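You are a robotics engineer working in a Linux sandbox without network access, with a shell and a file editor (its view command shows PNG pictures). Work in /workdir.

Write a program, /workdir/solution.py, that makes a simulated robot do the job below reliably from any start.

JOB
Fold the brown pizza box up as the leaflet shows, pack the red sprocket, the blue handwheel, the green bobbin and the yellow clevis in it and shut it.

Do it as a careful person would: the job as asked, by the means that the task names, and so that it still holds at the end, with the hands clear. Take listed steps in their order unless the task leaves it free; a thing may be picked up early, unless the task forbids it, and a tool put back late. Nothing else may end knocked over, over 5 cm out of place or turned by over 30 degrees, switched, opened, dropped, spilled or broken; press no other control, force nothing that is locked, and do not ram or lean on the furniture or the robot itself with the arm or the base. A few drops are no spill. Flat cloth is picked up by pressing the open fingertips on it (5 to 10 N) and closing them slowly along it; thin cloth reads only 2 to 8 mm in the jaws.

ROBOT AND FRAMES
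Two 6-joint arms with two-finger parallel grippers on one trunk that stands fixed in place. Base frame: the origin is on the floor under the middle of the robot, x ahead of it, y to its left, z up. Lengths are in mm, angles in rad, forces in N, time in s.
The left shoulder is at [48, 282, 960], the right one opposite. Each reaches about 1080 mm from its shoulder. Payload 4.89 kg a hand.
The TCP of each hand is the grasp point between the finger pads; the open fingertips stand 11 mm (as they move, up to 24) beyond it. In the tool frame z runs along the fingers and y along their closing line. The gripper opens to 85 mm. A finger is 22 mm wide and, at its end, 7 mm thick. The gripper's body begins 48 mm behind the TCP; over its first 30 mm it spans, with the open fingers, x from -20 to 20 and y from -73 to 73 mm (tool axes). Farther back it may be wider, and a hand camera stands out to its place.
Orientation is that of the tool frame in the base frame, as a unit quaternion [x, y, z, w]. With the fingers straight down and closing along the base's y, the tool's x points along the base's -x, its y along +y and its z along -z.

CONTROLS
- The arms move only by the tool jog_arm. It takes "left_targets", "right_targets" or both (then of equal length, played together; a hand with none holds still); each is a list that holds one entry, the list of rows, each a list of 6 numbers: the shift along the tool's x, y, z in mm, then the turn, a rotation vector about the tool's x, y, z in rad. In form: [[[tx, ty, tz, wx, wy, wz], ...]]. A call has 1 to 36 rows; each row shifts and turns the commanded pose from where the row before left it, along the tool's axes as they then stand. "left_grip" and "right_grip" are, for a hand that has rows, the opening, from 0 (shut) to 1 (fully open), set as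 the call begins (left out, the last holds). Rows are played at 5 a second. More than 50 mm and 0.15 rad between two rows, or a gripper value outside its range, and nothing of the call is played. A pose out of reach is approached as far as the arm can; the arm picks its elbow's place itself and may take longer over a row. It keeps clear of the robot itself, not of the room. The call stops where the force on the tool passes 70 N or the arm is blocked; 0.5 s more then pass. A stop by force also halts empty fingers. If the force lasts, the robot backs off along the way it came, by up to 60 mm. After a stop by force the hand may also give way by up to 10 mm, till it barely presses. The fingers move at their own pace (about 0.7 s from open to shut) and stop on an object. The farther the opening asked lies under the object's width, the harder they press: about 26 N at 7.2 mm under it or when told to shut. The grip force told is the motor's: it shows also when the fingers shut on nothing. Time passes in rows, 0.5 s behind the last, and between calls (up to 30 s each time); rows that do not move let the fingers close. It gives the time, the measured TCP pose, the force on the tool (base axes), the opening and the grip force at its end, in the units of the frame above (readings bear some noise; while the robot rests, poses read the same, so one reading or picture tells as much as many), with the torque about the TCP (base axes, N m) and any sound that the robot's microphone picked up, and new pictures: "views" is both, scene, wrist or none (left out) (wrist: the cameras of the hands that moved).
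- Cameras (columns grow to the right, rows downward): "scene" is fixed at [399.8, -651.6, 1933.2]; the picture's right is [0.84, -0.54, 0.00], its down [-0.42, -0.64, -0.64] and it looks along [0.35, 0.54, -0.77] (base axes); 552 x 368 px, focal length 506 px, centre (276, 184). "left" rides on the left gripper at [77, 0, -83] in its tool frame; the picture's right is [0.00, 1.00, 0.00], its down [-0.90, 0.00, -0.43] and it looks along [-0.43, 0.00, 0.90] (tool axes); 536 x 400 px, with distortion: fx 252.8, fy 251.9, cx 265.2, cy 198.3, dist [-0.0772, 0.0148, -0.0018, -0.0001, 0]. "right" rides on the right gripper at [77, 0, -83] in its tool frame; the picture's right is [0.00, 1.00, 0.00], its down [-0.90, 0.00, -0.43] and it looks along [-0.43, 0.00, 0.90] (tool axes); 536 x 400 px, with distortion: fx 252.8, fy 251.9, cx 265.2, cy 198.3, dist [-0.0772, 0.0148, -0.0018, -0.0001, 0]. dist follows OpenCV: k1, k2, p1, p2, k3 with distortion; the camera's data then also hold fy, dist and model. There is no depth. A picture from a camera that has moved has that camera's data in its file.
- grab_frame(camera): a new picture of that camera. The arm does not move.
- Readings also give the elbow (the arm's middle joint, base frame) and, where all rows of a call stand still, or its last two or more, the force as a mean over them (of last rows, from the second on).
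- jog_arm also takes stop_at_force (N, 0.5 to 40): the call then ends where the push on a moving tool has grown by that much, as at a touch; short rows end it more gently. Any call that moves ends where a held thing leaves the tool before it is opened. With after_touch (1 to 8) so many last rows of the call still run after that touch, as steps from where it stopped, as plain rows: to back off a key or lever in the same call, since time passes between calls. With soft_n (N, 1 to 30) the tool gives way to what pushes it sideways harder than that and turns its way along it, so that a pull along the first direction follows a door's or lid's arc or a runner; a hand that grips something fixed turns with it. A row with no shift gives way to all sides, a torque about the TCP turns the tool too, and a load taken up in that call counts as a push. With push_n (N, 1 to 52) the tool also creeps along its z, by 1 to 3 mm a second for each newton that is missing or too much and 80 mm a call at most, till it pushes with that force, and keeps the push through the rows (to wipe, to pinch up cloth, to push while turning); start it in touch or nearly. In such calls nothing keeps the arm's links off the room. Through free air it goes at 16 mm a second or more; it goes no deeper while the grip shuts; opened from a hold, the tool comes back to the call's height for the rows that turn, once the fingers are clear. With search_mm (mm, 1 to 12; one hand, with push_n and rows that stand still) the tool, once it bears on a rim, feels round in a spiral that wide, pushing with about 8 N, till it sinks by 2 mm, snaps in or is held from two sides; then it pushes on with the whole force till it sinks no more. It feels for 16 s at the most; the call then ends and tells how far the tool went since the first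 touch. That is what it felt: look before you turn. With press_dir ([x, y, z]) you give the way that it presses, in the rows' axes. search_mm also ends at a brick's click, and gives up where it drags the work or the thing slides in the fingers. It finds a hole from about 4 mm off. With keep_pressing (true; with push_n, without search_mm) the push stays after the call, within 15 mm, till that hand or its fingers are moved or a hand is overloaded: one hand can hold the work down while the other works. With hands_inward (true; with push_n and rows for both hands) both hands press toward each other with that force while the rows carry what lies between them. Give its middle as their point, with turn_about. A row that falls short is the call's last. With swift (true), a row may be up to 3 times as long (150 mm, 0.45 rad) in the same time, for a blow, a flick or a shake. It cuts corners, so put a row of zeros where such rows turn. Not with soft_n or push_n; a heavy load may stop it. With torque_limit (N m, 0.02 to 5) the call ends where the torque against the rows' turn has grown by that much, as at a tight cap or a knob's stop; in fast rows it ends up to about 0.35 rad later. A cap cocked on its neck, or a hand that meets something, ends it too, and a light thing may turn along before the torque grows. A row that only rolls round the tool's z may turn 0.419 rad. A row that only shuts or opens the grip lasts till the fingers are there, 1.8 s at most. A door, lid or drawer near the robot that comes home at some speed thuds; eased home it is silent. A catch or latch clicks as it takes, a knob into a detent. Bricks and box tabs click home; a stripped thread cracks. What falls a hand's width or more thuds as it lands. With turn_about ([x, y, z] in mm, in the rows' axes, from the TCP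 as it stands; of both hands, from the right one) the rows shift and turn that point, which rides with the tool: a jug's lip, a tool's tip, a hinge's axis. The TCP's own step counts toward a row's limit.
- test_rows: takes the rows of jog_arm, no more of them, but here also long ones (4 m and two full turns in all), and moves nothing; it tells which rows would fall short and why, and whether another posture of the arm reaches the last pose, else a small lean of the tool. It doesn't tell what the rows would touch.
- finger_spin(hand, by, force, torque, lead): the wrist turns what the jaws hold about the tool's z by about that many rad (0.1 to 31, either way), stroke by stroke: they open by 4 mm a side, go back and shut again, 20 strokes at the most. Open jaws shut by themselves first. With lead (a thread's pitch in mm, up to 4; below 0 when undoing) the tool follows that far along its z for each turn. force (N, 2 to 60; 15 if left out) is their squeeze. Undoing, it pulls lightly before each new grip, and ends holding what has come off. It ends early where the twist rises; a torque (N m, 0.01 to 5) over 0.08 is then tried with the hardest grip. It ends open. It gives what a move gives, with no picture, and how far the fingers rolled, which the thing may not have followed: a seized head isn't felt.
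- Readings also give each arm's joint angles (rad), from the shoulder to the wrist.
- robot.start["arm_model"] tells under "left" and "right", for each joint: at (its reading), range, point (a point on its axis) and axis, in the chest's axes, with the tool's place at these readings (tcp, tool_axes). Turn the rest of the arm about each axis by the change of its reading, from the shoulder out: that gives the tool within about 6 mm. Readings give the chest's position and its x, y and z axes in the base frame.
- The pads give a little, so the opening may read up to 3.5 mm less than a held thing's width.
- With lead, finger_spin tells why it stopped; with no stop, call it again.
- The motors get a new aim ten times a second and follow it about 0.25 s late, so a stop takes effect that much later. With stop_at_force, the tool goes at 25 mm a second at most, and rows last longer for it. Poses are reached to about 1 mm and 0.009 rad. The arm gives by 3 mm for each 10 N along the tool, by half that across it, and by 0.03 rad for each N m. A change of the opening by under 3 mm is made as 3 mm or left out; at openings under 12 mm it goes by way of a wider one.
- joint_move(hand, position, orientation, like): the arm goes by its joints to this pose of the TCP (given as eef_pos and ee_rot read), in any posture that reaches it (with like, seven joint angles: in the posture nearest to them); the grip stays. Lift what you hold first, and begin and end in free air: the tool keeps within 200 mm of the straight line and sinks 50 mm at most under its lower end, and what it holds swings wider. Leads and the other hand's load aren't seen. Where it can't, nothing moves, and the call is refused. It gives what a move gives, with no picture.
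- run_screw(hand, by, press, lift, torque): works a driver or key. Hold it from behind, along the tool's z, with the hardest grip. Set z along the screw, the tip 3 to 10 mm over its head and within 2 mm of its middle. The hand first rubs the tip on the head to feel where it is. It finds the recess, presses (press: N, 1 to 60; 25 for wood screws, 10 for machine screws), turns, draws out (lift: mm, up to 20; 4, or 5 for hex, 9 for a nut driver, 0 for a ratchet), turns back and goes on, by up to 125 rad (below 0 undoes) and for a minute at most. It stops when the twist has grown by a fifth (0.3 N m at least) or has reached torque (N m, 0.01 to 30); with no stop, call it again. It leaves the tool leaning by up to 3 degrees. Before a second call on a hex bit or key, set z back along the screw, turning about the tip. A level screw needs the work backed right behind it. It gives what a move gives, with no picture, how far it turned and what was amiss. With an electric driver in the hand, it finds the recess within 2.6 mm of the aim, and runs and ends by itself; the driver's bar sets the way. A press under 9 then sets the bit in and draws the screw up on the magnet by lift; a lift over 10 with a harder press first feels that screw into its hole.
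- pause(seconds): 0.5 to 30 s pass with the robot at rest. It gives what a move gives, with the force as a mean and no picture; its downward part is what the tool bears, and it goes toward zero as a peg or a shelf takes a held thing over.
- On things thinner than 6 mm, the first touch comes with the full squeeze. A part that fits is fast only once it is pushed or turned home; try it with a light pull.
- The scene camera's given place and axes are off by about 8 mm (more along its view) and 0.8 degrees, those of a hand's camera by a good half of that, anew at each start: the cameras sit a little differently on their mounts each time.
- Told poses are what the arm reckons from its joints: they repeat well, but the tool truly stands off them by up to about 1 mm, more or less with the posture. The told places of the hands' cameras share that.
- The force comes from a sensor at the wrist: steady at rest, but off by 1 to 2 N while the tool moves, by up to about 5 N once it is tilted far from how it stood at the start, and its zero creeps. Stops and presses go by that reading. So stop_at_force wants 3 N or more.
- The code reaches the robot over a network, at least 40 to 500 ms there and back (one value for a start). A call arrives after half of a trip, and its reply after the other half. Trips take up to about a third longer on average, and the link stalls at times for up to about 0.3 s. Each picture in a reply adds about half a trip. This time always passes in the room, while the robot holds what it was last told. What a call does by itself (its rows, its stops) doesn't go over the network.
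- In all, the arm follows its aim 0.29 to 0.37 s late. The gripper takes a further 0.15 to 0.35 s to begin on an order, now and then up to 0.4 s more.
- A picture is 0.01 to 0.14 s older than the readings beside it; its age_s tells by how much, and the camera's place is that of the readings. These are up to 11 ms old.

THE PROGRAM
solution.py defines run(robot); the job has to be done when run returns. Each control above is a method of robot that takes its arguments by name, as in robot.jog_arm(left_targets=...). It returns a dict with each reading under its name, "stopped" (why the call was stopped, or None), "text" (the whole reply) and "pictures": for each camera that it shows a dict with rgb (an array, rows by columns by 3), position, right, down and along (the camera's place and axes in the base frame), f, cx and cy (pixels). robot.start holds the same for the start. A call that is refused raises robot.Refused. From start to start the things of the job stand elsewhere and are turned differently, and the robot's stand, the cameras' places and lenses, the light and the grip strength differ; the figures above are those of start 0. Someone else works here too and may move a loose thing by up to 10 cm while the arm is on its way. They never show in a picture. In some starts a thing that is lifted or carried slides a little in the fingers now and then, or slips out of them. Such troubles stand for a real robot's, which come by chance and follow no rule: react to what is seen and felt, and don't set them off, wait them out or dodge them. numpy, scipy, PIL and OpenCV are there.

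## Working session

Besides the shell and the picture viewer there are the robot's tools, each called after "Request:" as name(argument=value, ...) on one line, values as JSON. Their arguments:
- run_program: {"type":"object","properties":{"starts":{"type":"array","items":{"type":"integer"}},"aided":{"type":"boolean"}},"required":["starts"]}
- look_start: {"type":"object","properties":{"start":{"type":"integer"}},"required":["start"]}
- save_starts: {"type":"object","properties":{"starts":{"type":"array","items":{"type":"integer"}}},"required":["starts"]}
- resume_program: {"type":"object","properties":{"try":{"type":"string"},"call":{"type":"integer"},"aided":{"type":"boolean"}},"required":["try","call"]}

Start 0 reads:
time_s: 0.0
left_eef_pos: [692.6, 231.3, 989.8]
left_ee_rot: [0.0, 1.0, 0.0, 0.0]
left_force: [0.0, 0.0, 0.0]
left_wrist_torque: [0.0, 0.0, 0.0]
left_grip_width: 85.1
left_finger_force: 0.0
left_joint angles: [0.086, 0.417, 0.0, 1.457, 1.874, 1.571, 0.086]
left_elbow: [231.1, 398.1, 1348.9]
right_eef_pos: [554.5, -267.7, 984.6]
right_ee_rot: [-0.001, 1.0, 0.0, 0.0]
right_force: [0.0, 0.0, 0.0]
right_wrist_torque: [0.0, 0.0, 0.0]
right_grip_width: 85.1
right_finger_force: 0.1
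right_joint angles: [0.037, 0.094, 0.0, 1.887, 1.983, 1.571, 0.035]
right_elbow: [100.1, -412.0, 1382.9]
chest position: [0.1, -0.0, 959.9]
chest axes: [[1.0, 0.0, 0.0], [0.0, 1.0, 0.0], [0.0, 0.0, 1.0]]
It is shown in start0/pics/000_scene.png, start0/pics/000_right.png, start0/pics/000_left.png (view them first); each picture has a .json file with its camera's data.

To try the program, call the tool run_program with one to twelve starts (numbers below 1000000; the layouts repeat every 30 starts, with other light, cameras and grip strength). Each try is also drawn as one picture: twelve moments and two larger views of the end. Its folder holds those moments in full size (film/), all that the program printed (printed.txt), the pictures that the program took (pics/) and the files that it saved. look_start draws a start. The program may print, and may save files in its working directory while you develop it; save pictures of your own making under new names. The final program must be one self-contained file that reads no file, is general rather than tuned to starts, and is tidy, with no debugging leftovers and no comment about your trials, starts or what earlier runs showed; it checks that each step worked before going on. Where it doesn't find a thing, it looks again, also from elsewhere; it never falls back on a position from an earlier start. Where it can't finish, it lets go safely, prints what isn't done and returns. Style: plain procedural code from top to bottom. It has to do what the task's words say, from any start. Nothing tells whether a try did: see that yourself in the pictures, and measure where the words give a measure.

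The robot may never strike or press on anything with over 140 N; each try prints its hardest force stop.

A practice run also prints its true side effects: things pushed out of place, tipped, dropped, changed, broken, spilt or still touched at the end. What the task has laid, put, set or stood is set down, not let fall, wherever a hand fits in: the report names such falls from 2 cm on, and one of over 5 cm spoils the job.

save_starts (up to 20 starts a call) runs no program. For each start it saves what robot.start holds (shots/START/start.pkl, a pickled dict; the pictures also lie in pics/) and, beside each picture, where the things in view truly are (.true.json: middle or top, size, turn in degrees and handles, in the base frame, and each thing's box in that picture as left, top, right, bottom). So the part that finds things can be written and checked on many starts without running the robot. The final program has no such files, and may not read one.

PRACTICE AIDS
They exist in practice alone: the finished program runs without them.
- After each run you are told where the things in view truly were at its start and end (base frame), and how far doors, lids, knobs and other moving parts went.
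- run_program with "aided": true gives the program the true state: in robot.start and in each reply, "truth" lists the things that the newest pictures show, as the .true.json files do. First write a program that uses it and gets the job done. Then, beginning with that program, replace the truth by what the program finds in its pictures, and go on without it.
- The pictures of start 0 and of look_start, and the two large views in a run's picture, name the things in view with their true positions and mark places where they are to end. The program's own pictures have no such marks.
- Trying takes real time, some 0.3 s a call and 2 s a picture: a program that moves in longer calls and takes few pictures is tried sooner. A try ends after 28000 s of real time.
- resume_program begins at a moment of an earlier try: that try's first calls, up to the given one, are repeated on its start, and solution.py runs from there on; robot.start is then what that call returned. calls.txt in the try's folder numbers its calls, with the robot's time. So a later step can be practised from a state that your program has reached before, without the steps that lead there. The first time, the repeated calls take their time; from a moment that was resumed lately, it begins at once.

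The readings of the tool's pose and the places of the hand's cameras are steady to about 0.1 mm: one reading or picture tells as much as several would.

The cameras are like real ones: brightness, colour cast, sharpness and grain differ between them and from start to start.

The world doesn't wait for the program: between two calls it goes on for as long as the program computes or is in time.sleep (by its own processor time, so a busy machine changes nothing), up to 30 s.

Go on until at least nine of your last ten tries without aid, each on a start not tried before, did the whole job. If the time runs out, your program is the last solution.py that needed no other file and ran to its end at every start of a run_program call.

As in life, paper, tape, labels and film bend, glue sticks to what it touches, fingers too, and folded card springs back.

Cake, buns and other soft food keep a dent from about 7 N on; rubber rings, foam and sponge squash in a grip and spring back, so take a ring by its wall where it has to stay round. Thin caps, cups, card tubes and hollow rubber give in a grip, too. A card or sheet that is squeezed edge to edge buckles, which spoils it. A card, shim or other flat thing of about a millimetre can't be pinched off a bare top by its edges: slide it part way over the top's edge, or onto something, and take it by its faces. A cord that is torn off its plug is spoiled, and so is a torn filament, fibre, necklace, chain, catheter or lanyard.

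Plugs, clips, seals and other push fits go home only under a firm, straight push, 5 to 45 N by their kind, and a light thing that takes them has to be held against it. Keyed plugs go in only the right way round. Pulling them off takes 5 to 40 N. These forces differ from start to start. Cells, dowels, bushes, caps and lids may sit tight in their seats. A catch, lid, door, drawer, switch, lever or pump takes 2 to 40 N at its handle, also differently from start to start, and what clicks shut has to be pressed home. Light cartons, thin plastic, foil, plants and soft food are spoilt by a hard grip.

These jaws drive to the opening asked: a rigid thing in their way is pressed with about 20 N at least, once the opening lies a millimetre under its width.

```bash
cd /workdir; ls -laR . | head -60; for f in start0/pics/*.json; do echo $f; cat $f; echo; done; nproc; free -g; python3 -c "import cv2, numpy, scipy; print(cv2.__version__, numpy.__version__, scipy.__version__)"
```

```text
.:
total 16
drwxr-xr-x  4 agent agent 4096 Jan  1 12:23 .
drwxr-xr-x 22 root  root  4096 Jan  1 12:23 ..
drwxr-xr-x  2 agent agent 4096 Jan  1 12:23 pics
drwxr-xr-x  3 agent agent 4096 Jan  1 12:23 start0

./pics:
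total 8
drwxr-xr-x 2 agent agent 4096 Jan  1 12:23 .
drwxr-xr-x 4 agent agent 4096 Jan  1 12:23 ..

./start0:
total 12
drwxr-xr-x 3 agent agent 4096 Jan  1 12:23 .
drwxr-xr-x 4 agent agent 4096 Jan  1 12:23 ..
drwxr-xr-x 2 agent agent 4096 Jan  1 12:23 pics

./start0/pics:
total 1028
drwxr-xr-x 2 agent agent   4096 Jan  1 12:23 .
drwxr-xr-x 3 agent agent   4096 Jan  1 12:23 ..
-rw-r--r-- 1 agent agent    272 Jan  1  1970 000_left.json
-rw-r--r-- 1 agent agent 319705 Jan  1  1970 000_left.png
-rw-r--r-- 1 agent agent    273 Jan  1  1970 000_right.json
-rw-r--r-- 1 agent agent 340443 Jan  1  1970 000_right.png
-rw-r--r-- 1 agent agent    194 Jan  1  1970 000_scene.json
-rw-r--r-- 1 agent agent 360584 Jan  1  1970 000_scene.png
start0/pics/000_left.json
{"position": [616.4, 231.3, 1072.8], "right": [-0.0006, 1.0, -0.0001], "down": [0.903, 0.0005, 0.4297], "along": [0.4297, 0.0001, -0.903], "f": 252.8, "cx": 265.2, "cy": 198.3, "fy": 251.9, "dist": [-0.0772, 0.0148, -0.0018, -0.0001, 0], "model": "radial", "age_s": 0.054}
start0/pics/000_right.json
{"position": [477.2, -268.7, 1068.3], "right": [-0.0013, 1.0, 0.0007], "down": [0.9029, 0.001, 0.4299], "along": [0.4299, 0.0012, -0.9029], "f": 252.8, "cx": 265.2, "cy": 198.3, "fy": 251.9, "dist": [-0.0772, 0.0148, -0.0018, -0.0001, 0], "model": "radial", "age_s": 0.054}
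start0/pics/000_scene.json
{"position": [399.8, -651.6, 1933.2], "right": [0.839, -0.5442, 0.0], "down": [-0.417, -0.6429, -0.6424], "along": [0.3496, 0.539, -0.7663], "f": 505.5, "cx": 276.0, "cy": 184.0, "age_s": 0.105}
2
               total        used        free      shared  buff/cache   available
Mem:               3           0           3           0           0           3
Swap:              0           0           0
4.12.0 2.3.5 1.16.1
```

View /workdir/start0/pics/000_scene.png

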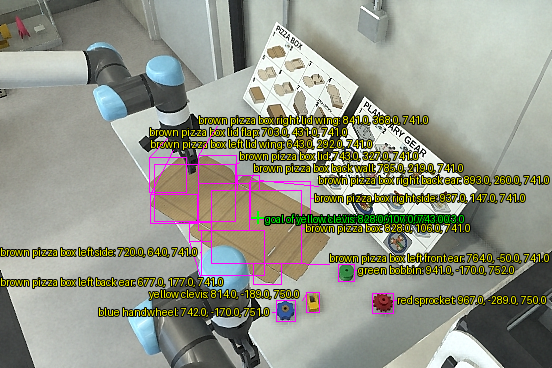

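View /workdir/start0/pics/000_right.png

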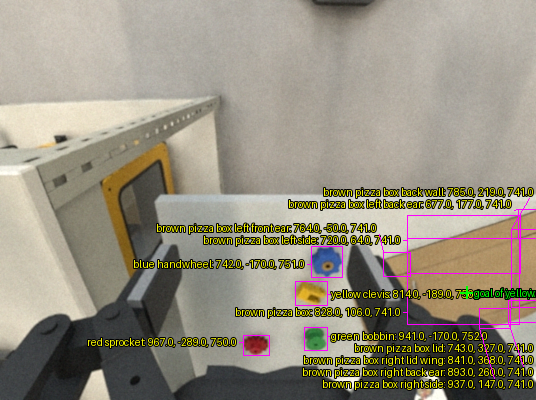

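View /workdir/start0/pics/000_left.png

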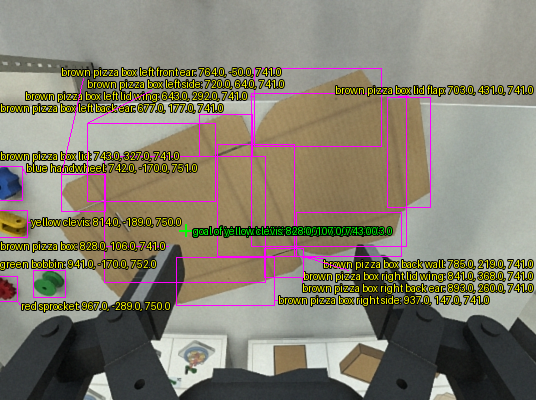

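Request:
save_starts(starts=[0,1,2,3,4,5,6,7,8,9,10,11,12,13,14,15,16,17,18,19])

```text
shots/0: start.pkl, pics/000_scene.true.json, pics/000_right.true.json, pics/000_left.true.json
shots/1: start.pkl, pics/000_scene.true.json, pics/000_right.true.json, pics/000_left.true.json
shots/2: start.pkl, pics/000_scene.true.json, pics/000_right.true.json, pics/000_left.true.json
shots/3: start.pkl, pics/000_scene.true.json, pics/000_right.true.json, pics/000_left.true.json
shots/4: start.pkl, pics/000_scene.true.json, pics/000_right.true.json, pics/000_left.true.json
shots/5: start.pkl, pics/000_scene.true.json, pics/000_right.true.json, pics/000_left.true.json
shots/6: start.pkl, pics/000_scene.true.json, pics/000_right.true.json, pics/000_left.true.json
shots/7: start.pkl, pics/000_scene.true.json, pics/000_right.true.json, pics/000_left.true.json
shots/8: start.pkl, pics/000_scene.true.json, pics/000_right.true.json, pics/000_left.true.json
shots/9: start.pkl, pics/000_scene.true.json, pics/000_right.true.json, pics/000_left.true.json
shots/10: start.pkl, pics/000_scene.true.json, pics/000_right.true.json, pics/000_left.true.json
shots/11: start.pkl, pics/000_scene.true.json, pics/000_right.true.json, pics/000_left.true.json
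shots/12: start.pkl, pics/000_scene.true.json, pics/000_right.true.json, pics/000_left.true.json
shots/13: start.pkl, pics/000_scene.true.json, pics/000_right.true.json, pics/000_left.true.json
shots/14: start.pkl, pics/000_scene.true.json, pics/000_right.true.json, pics/000_left.true.json
shots/15: start.pkl, pics/000_scene.true.json, pics/000_right.true.json, pics/000_left.true.json
shots/16: start.pkl, pics/000_scene.true.json, pics/000_right.true.json, pics/000_left.true.json
shots/17: start.pkl, pics/000_scene.true.json, pics/000_right.true.json, pics/000_left.true.json
shots/18: start.pkl, pics/000_scene.true.json, pics/000_right.true.json, pics/000_left.true.json
shots/19: start.pkl, pics/000_scene.true.json, pics/000_right.true.json, pics/000_left.true.json
```

Request:
save_starts(starts=[20,21,22,23,24,25,26,27,28,29])

```text
shots/20: start.pkl, pics/000_scene.true.json, pics/000_right.true.json, pics/000_left.true.json
shots/21: start.pkl, pics/000_scene.true.json, pics/000_right.true.json, pics/000_left.true.json
shots/22: start.pkl, pics/000_scene.true.json, pics/000_right.true.json, pics/000_left.true.json
shots/23: start.pkl, pics/000_scene.true.json, pics/000_right.true.json, pics/000_left.true.json
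shots/24: start.pkl, pics/000_scene.true.json, pics/000_right.true.json, pics/000_left.true.json
shots/25: start.pkl, pics/000_scene.true.json, pics/000_right.true.json, pics/000_left.true.json
shots/26: start.pkl, pics/000_scene.true.json, pics/000_right.true.json, pics/000_left.true.json
shots/27: start.pkl, pics/000_scene.true.json, pics/000_right.true.json, pics/000_left.true.json
shots/28: start.pkl, pics/000_scene.true.json, pics/000_right.true.json, pics/000_left.true.json
shots/29: start.pkl, pics/000_scene.true.json, pics/000_right.true.json, pics/000_left.true.json
```

```bash
cd /workdir; ls -R shots/0; python3 -c "
import json
d=json.load(open('shots/0/pics/000_scene.true.json'))
print(type(d))
for t in (d if isinstance(d,list) else d.items()): print(t)
import pickle
s=pickle.load(open('shots/0/start.pkl','rb'))
for k,v in s.items():
    if k=='pictures':
        for c,p in v.items(): print(c,{a:(b if a!='rgb' else b.shape) for a,b in p.items()})
    else: print(k,':',v)
"
```

```text
shots/0:
pics
start.pkl

shots/0/pics:
000_left.json
000_left.png
000_left.true.json
000_right.json
000_right.png
000_right.true.json
000_scene.json
000_scene.png
000_scene.true.json
<class 'dict'>
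('time_s', 0.0)
('things', [{'name': 'brown pizza box', 'centre': [828.0, 106.0, 741.0], 'size': [183.0, 193.0, 3.0], 'yaw': 21.0, 'tilt': 0, 'foot_top_z': [740.0, 743.0], 'box': [211, 190, 301, 263]}, {'name': 'red sprocket', 'centre': [967.0, -289.0, 750.0], 'size': [50.0, 50.0, 21.0], 'yaw': 73.0, 'tilt': 0, 'foot_top_z': [740.0, 761.0], 'box': [372, 293, 393, 313]}, {'name': 'brown pizza box inside', 'top': [828.0, 107.0, 743.0], 'size': [156.0, 156.0], 'yaw': 21.0}, {'name': 'blue handwheel', 'centre': [742.0, -170.0, 751.0], 'size': [47.0, 47.0, 22.0], 'yaw': 142.0, 'tilt': 0, 'foot_top_z': [740.0, 762.0], 'box': [276, 300, 295, 321]}, {'name': 'green bobbin', 'centre': [941.0, -170.0, 752.0], 'size': [40.0, 38.0, 24.0], 'yaw': -124.0, 'tilt': 0, 'foot_top_z': [740.0, 764.0], 'box': [338, 264, 354, 281]}, {'name': 'yellow clevis', 'centre': [814.0, -189.0, 750.0], 'size': [47.0, 26.0, 20.0], 'yaw': 65.0, 'tilt': 0, 'foot_top_z': [740.0, 760.0], 'box': [306, 292, 319, 312]}, {'name': 'brown pizza box left back ear', 'centre': [677.0, 177.0, 741.0], 'handles': [[678.0, 200.0, 741.0]], 'moves': 'turns', 'axis': [0.93, 0.36, 0.0], 'pivot': [686.0, 151.0, 741.0], 'now': 0.0, 'shut_open': [90.0, 0.0], 'box': [189, 222, 211, 241]}, {'name': 'brown pizza box left lid wing', 'centre': [643.0, 292.0, 741.0], 'handles': [[626.0, 298.0, 741.0]], 'moves': 'turns', 'axis': [-0.36, 0.93, 0.0], 'pivot': [662.0, 296.0, 741.0], 'now': 0.0, 'shut_open': [90.0, 0.0], 'box': [150, 194, 197, 223]}, {'name': 'brown pizza box back wall', 'centre': [785.0, 219.0, 741.0], 'moves': 'turns', 'axis': [0.93, 0.36, 0.0], 'pivot': [794.0, 196.0, 741.0], 'now': -0.0, 'shut_open': [90.0, 0.0], 'box': [198, 183, 249, 230]}, {'name': 'brown pizza box lid', 'centre': [743.0, 327.0, 741.0], 'moves': 'turns',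 'axis': [0.93, 0.36, 0.0], 'pivot': [776.0, 242.0, 741.0], 'now': 0.0, 'shut_open': [90.0, 0.0], 'box': [154, 164, 235, 221]}, {'name': 'brown pizza box left side', 'centre': [720.0, 64.0, 741.0], 'moves': 'turns', 'axis': [-0.36, 0.93, 0.0], 'pivot': [743.0, 73.0, 741.0], 'now': 0.0, 'shut_open': [90.0, 0.0], 'box': [201, 230, 264, 275]}, {'name': 'brown pizza box lid flap', 'centre': [703.0, 431.0, 741.0], 'handles': [[699.0, 443.0, 741.0]], 'moves': 'turns', 'axis': [0.93, 0.36, 0.0], 'pivot': [710.0, 412.0, 741.0], 'now': 0.0, 'shut_open': [90.0, 0.0], 'box': [149, 157, 186, 192]}, {'name': 'brown pizza box right lid wing', 'centre': [841.0, 368.0, 741.0], 'handles': [[850.0, 384.0, 741.0]], 'moves': 'turns', 'axis': [0.36, -0.93, 0.0], 'pivot': [824.0, 358.0, 741.0], 'now': 0.0, 'shut_open': [90.0, 0.0], 'box': [198, 155, 236, 183]}, {'name': 'brown pizza box right back ear', 'centre': [893.0, 260.0, 741.0], 'handles': [[882.0, 278.0, 741.0]], 'moves': 'turns', 'axis': [0.93, 0.36, 0.0], 'pivot': [904.0, 235.0, 741.0], 'now': 0.0, 'shut_open': [90.0, 0.0], 'box': [237, 175, 259, 190]}, {'name': 'brown pizza box right side', 'centre': [937.0, 147.0, 741.0], 'moves': 'turns', 'axis': [0.36, -0.93, 0.0], 'pivot': [914.0, 138.0, 741.0], 'now': 0.0, 'shut_open': [90.0, 0.0], 'box': [250, 181, 310, 219]}, {'name': 'brown pizza box left front ear', 'centre': [764.0, -50.0, 741.0], 'handles': [[781.0, -68.0, 741.0]], 'moves': 'turns', 'axis': [-0.93, -0.36, 0.0], 'pivot': [753.0, -23.0, 741.0], 'now': -0.0, 'shut_open': [90.0, 0.0], 'box': [253, 263, 281, 284]}])
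stopped : None
text : time_s: 0.0
left_eef_pos: [692.6, 231.3, 989.8]
left_ee_rot: [0.0, 1.0, 0.0, 0.0]
left_force: [0.0, 0.0, 0.0]
left_wrist_torque: [0.0, 0.0, 0.0]
left_grip_width: 85.1
left_finger_force: 0.0
left_joint angles: [0.086, 0.417, 0.0, 1.457, 1.874, 1.571, 0.086]
left_elbow: [231.1, 398.1, 1348.9]
right_eef_pos: [554.5, -267.7, 984.6]
right_ee_rot: [-0.001, 1.0, 0.0, 0.0]
right_force: [0.0, 0.0, 0.0]
right_wrist_torque: [0.0, 0.0, 0.0]
right_grip_width: 85.1
right_finger_force: 0.1
right_joint angles: [0.037, 0.094, 0.0, 1.887, 1.983, 1.571, 0.035]
right_elbow: [100.1, -412.0, 1382.9]
chest position: [0.1, -0.0, 959.9]
chest axes: [[1.0, 0.0, 0.0], [0.0, 1.0, 0.0], [0.0, 0.0, 1.0]]
time_s : 0.0
left_eef_pos : [692.6, 231.3, 989.8]
left_ee_rot : [0.0, 1.0, 0.0, 0.0]
left_force : [0.0, 0.0, 0.0]
left_wrist_torque : [0.0, 0.0, 0.0]
left_grip_width : 85.1
left_finger_force : 0.0
left_joint angles : [0.086, 0.417, 0.0, 1.457, 1.874, 1.571, 0.086]
left_elbow : [231.1, 398.1, 1348.9]
right_eef_pos : [554.5, -267.7, 984.6]
right_ee_rot : [-0.001, 1.0, 0.0, 0.0]
right_force : [0.0, 0.0, 0.0]
right_wrist_torque : [0.0, 0.0, 0.0]
right_grip_width : 85.1
right_finger_force : 0.1
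right_joint angles : [0.037, 0.094, 0.0, 1.887, 1.983, 1.571, 0.035]
right_elbow : [100.1, -412.0, 1382.9]
chest position : [0.1, -0.0, 959.9]
chest axes : [[1.0, 0.0, 0.0], [0.0, 1.0, 0.0], [0.0, 0.0, 1.0]]
scene {'position': array([ 399.8, -651.6, 1933.2]), 'right': array([ 0.839 , -0.5442,  0.    ]), 'down': array([-0.417 , -0.6429, -0.6424]), 'along': array([ 0.3496,  0.539 , -0.7663]), 'f': 505.5, 'cx': 276.0, 'cy': 184.0, 'age_s': 0.105, 'rgb': (368, 552, 3)}
right {'position': array([ 477.2, -268.7, 1068.3]), 'right': array([-1.3e-03,  1.0e+00,  7.0e-04]), 'down': array([0.9029, 0.001 , 0.4299]), 'along': array([ 0.4299,  0.0012, -0.9029]), 'f': 252.8, 'cx': 265.2, 'cy': 198.3, 'fy': 251.9, 'dist': array([-0.0772,  0.0148, -0.0018, -0.0001,  0.    ]), 'model': 'radial', 'age_s': 0.054, 'rgb': (400, 536, 3)}
left {'position': array([ 616.4,  231.3, 1072.8]), 'right': array([-6.e-04,  1.e+00, -1.e-04]), 'down': array([9.030e-01, 5.000e-04, 4.297e-01]), 'along': array([ 4.297e-01,  1.000e-04, -9.030e-01]), 'f': 252.8, 'cx': 265.2, 'cy': 198.3, 'fy': 251.9, 'dist': array([-0.0772,  0.0148, -0.0018, -0.0001,  0.    ]), 'model': 'radial', 'age_s': 0.054, 'rgb': (400, 536, 3)}
arm_model : {'left': {'at': [0.08552, 0.41696, 0.0, 1.45665, 1.87413, 1.57097, 0.08552], 'range': [[-2.96706, 2.96706], [-1.65806, 1.95477], [0.0, 0.0], [0.03491, 2.86234], [-1.15192, 4.76475], [-2.96706, 2.96706], [-3.05433, 3.05433]], 'point': [[60.0, 420.0, 0.0], [48.2, 282.5, 0.0], [48.2, 282.5, 0.0], [230.9, 398.3, 388.6], [603.7, 366.4, 271.7], [592.9, 239.8, 271.7], [692.6, 231.3, 171.7]], 'axis': [[0.0, 0.0, -1.0], [0.0854, 0.9963, 0.0], [0.0, 0.0, 0.0], [0.0854, 0.9963, 0.0], [-0.0854, -0.9963, 0.0], [0.9963, -0.0854, 0.0005], [-0.0005, -0.0001, 1.0]], 'slides': [False, False, False, False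, False, False, False], 'tcp': [692.6, 231.3, 29.7], 'tool_axes': [[-1.0, -0.0001, -0.0005], [-0.0001, 1.0, 0.0001], [0.0005, 0.0001, -1.0]]}, 'right': {'at': [0.0363, 0.09442, 0.0, 1.88705, 1.982, 1.57027, 0.03543], 'range': [[-2.96706, 2.96706], [-1.65806, 1.95477], [0.0, 0.0], [0.03491, 2.86234], [-1.15192, 4.76475], [-2.96706, 2.96706], [-3.05433, 3.05433]], 'point': [[60.0, -420.0, 0.0], [55.0, -282.1, 0.0], [55.0, -282.1, 0.0], [99.8, -411.6, 423.1], [458.9, -398.5, 266.6], [454.3, -271.6, 266.6], [554.3, -267.9, 166.6]], 'axis': [[0.0, 0.0, 1.0], [-0.0362, 0.9993, 0.0], [0.0, 0.0, 0.0], [-0.0362, 0.9993, 0.0], [0.0362, -0.9993, 0.0], [-0.9993, -0.0362, -0.0004], [0.0004, 0.0006, -1.0]], 'slides': [False, False, False, False, False, False, False], 'tcp': [554.4, -267.8, 24.6], 'tool_axes': [[-1.0, -0.0009, -0.0004], [-0.0009, 1.0, 0.0006], [0.0004, 0.0006, -1.0]]}}
```

```bash
cd /workdir; cat > /workdir/t_list.py <<'E'
import json,pickle,numpy as np
for s in range(30):
    T={}
    for c in ['scene','left','right']:
        for t in json.load(open(f'shots/{s}/pics/000_{c}.true.json'))['things']: T[t['name']]=t
    st=pickle.load(open(f'shots/{s}/start.pkl','rb'))
    b=T['brown pizza box']
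    print(s,b['centre'],b['size'],b['yaw'],T['brown pizza box inside']['size'], 'lid',T.get('brown pizza box lid',{}).get('centre'), [ (k,v['centre'],v['size']) for k,v in T.items() if 'pizza' not in k], np.round(st['pictures']['scene']['position']), len(T))
names=set()
for s in range(30):
    for c in ['scene','left','right']:
        for t in json.load(open(f'shots/{s}/pics/000_{c}.true.json'))['things']: names.add(t['name'])
print(sorted(names))
E
python3 t_list.py
python3 -c "
from PIL import Image
im=Image.open('shots/0/pics/000_scene.png'); im.resize((552*3,368*3),Image.LANCZOS).save('/tmp/a.png')
for k in range(2):
    W=Image.new('RGB',(552*3,368*3))
    for i in range(9):
        W.paste(Image.open(f'shots/{k*9+i+1}/pics/000_scene.png'),(552*(i%3),368*(i//3)))
    W.save(f'/tmp/m{k}.png')
"
```

```text
0 [828.0, 106.0, 741.0] [183.0, 193.0, 3.0] 21.0 [156.0, 156.0] lid [743.0, 327.0, 741.0] [('red sprocket', [967.0, -289.0, 750.0], [50.0, 50.0, 21.0]), ('blue handwheel', [742.0, -170.0, 751.0], [47.0, 47.0, 22.0]), ('green bobbin', [941.0, -170.0, 752.0], [40.0, 38.0, 24.0]), ('yellow clevis', [814.0, -189.0, 750.0], [47.0, 26.0, 20.0])] [ 400. -652. 1933.] 16
1 [764.0, 226.0, 741.0] [183.0, 193.0, 3.0] 179.0 [156.0, 156.0] lid None [('red sprocket', [987.0, -257.0, 750.0], [50.0, 50.0, 21.0]), ('blue handwheel', [756.0, -287.0, 751.0], [47.0, 47.0, 22.0]), ('green bobbin', [860.0, -199.0, 752.0], [40.0, 38.0, 24.0]), ('yellow clevis', [948.0, -154.0, 750.0], [47.0, 26.0, 20.0])] [ 531. 1035. 1400.] 16
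2 [750.0, 283.0, 741.0] [183.0, 193.0, 3.0] 169.0 [156.0, 156.0] lid None [('red sprocket', [897.0, -191.0, 750.0], [50.0, 50.0, 21.0]), ('blue handwheel', [793.0, -195.0, 751.0], [47.0, 47.0, 22.0]), ('green bobbin', [828.0, -88.0, 752.0], [40.0, 38.0, 24.0]), ('yellow clevis', [917.0, -58.0, 750.0], [47.0, 26.0, 20.0])] [-100.  896. 1646.] 16
3 [734.0, 290.0, 741.0] [183.0, 193.0, 3.0] -9.0 [156.0, 156.0] lid None [('red sprocket', [804.0, -68.0, 750.0], [50.0, 50.0, 21.0]), ('blue handwheel', [759.0, -161.0, 751.0], [47.0, 47.0, 22.0]), ('green bobbin', [659.0, -136.0, 752.0], [40.0, 38.0, 24.0]), ('yellow clevis', [870.0, -176.0, 750.0], [47.0, 26.0, 20.0])] [ 268. 1127. 1762.] 13
4 [815.0, 321.0, 741.0] [183.0, 193.0, 3.0] 172.0 [156.0, 156.0] lid [782.0, 86.0, 741.0] [('red sprocket', [768.0, -124.0, 750.0], [50.0, 50.0, 21.0]), ('blue handwheel', [879.0, -164.0, 751.0], [47.0, 47.0, 22.0]), ('green bobbin', [979.0, -115.0, 752.0], [40.0, 38.0, 24.0]), ('yellow clevis', [827.0, -283.0, 750.0], [47.0, 26.0, 20.0])] [ 584. -380. 1748.] 16
5 [769.0, 277.0, 741.0] [183.0, 193.0, 3.0] 45.0 [156.0, 156.0] lid [600.0, 444.0, 741.0] [('red sprocket', [665.0, -114.0, 750.0], [50.0, 50.0, 21.0]), ('blue handwheel', [858.0, -168.0, 751.0], [47.0, 47.0, 22.0]), ('green bobbin', [686.0, -241.0, 752.0], [40.0, 38.0, 24.0]), ('yellow clevis', [984.0, 13.0, 750.0], [47.0, 26.0, 20.0])] [ -50. -537. 2301.] 16
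6 [853.0, 205.0, 741.0] [183.0, 193.0, 3.0] 161.0 [156.0, 156.0] lid None [('red sprocket', [950.0, -266.0, 750.0], [50.0, 50.0, 21.0]), ('blue handwheel', [684.0, -207.0, 751.0], [47.0, 47.0, 22.0]), ('green bobbin', [722.0, -370.0, 752.0], [40.0, 38.0, 24.0]), ('yellow clevis', [887.0, -184.0, 750.0], [47.0, 26.0, 20.0])] [ 626.  681. 1753.] 16
7 [769.0, 187.0, 741.0] [183.0, 193.0, 3.0] -154.0 [156.0, 156.0] lid None [('red sprocket', [685.0, -353.0, 750.0], [50.0, 50.0, 21.0]), ('blue handwheel', [807.0, -215.0, 751.0], [47.0, 47.0, 22.0]), ('green bobbin', [953.0, -301.0, 752.0], [40.0, 38.0, 24.0]), ('yellow clevis', [890.0, -222.0, 750.0], [47.0, 26.0, 20.0])] [ 466.  526. 1682.] 16Traceback (most recent call last):
  File "/workdir/t_list.py", line 8, in <module>
    print(s,b['centre'],b['size'],b['yaw'],T['brown pizza box inside']['size'], 'lid',T.get('brown pizza box lid',{}).get('centre'), [ (k,v['centre'],v['size']) for k,v in T.items() if 'pizza' not in k], np.round(st['pictures']['scene']['position']), len(T))
                                                                                                                                                      ~^^^^^^^^
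KeyError: 'size'
```

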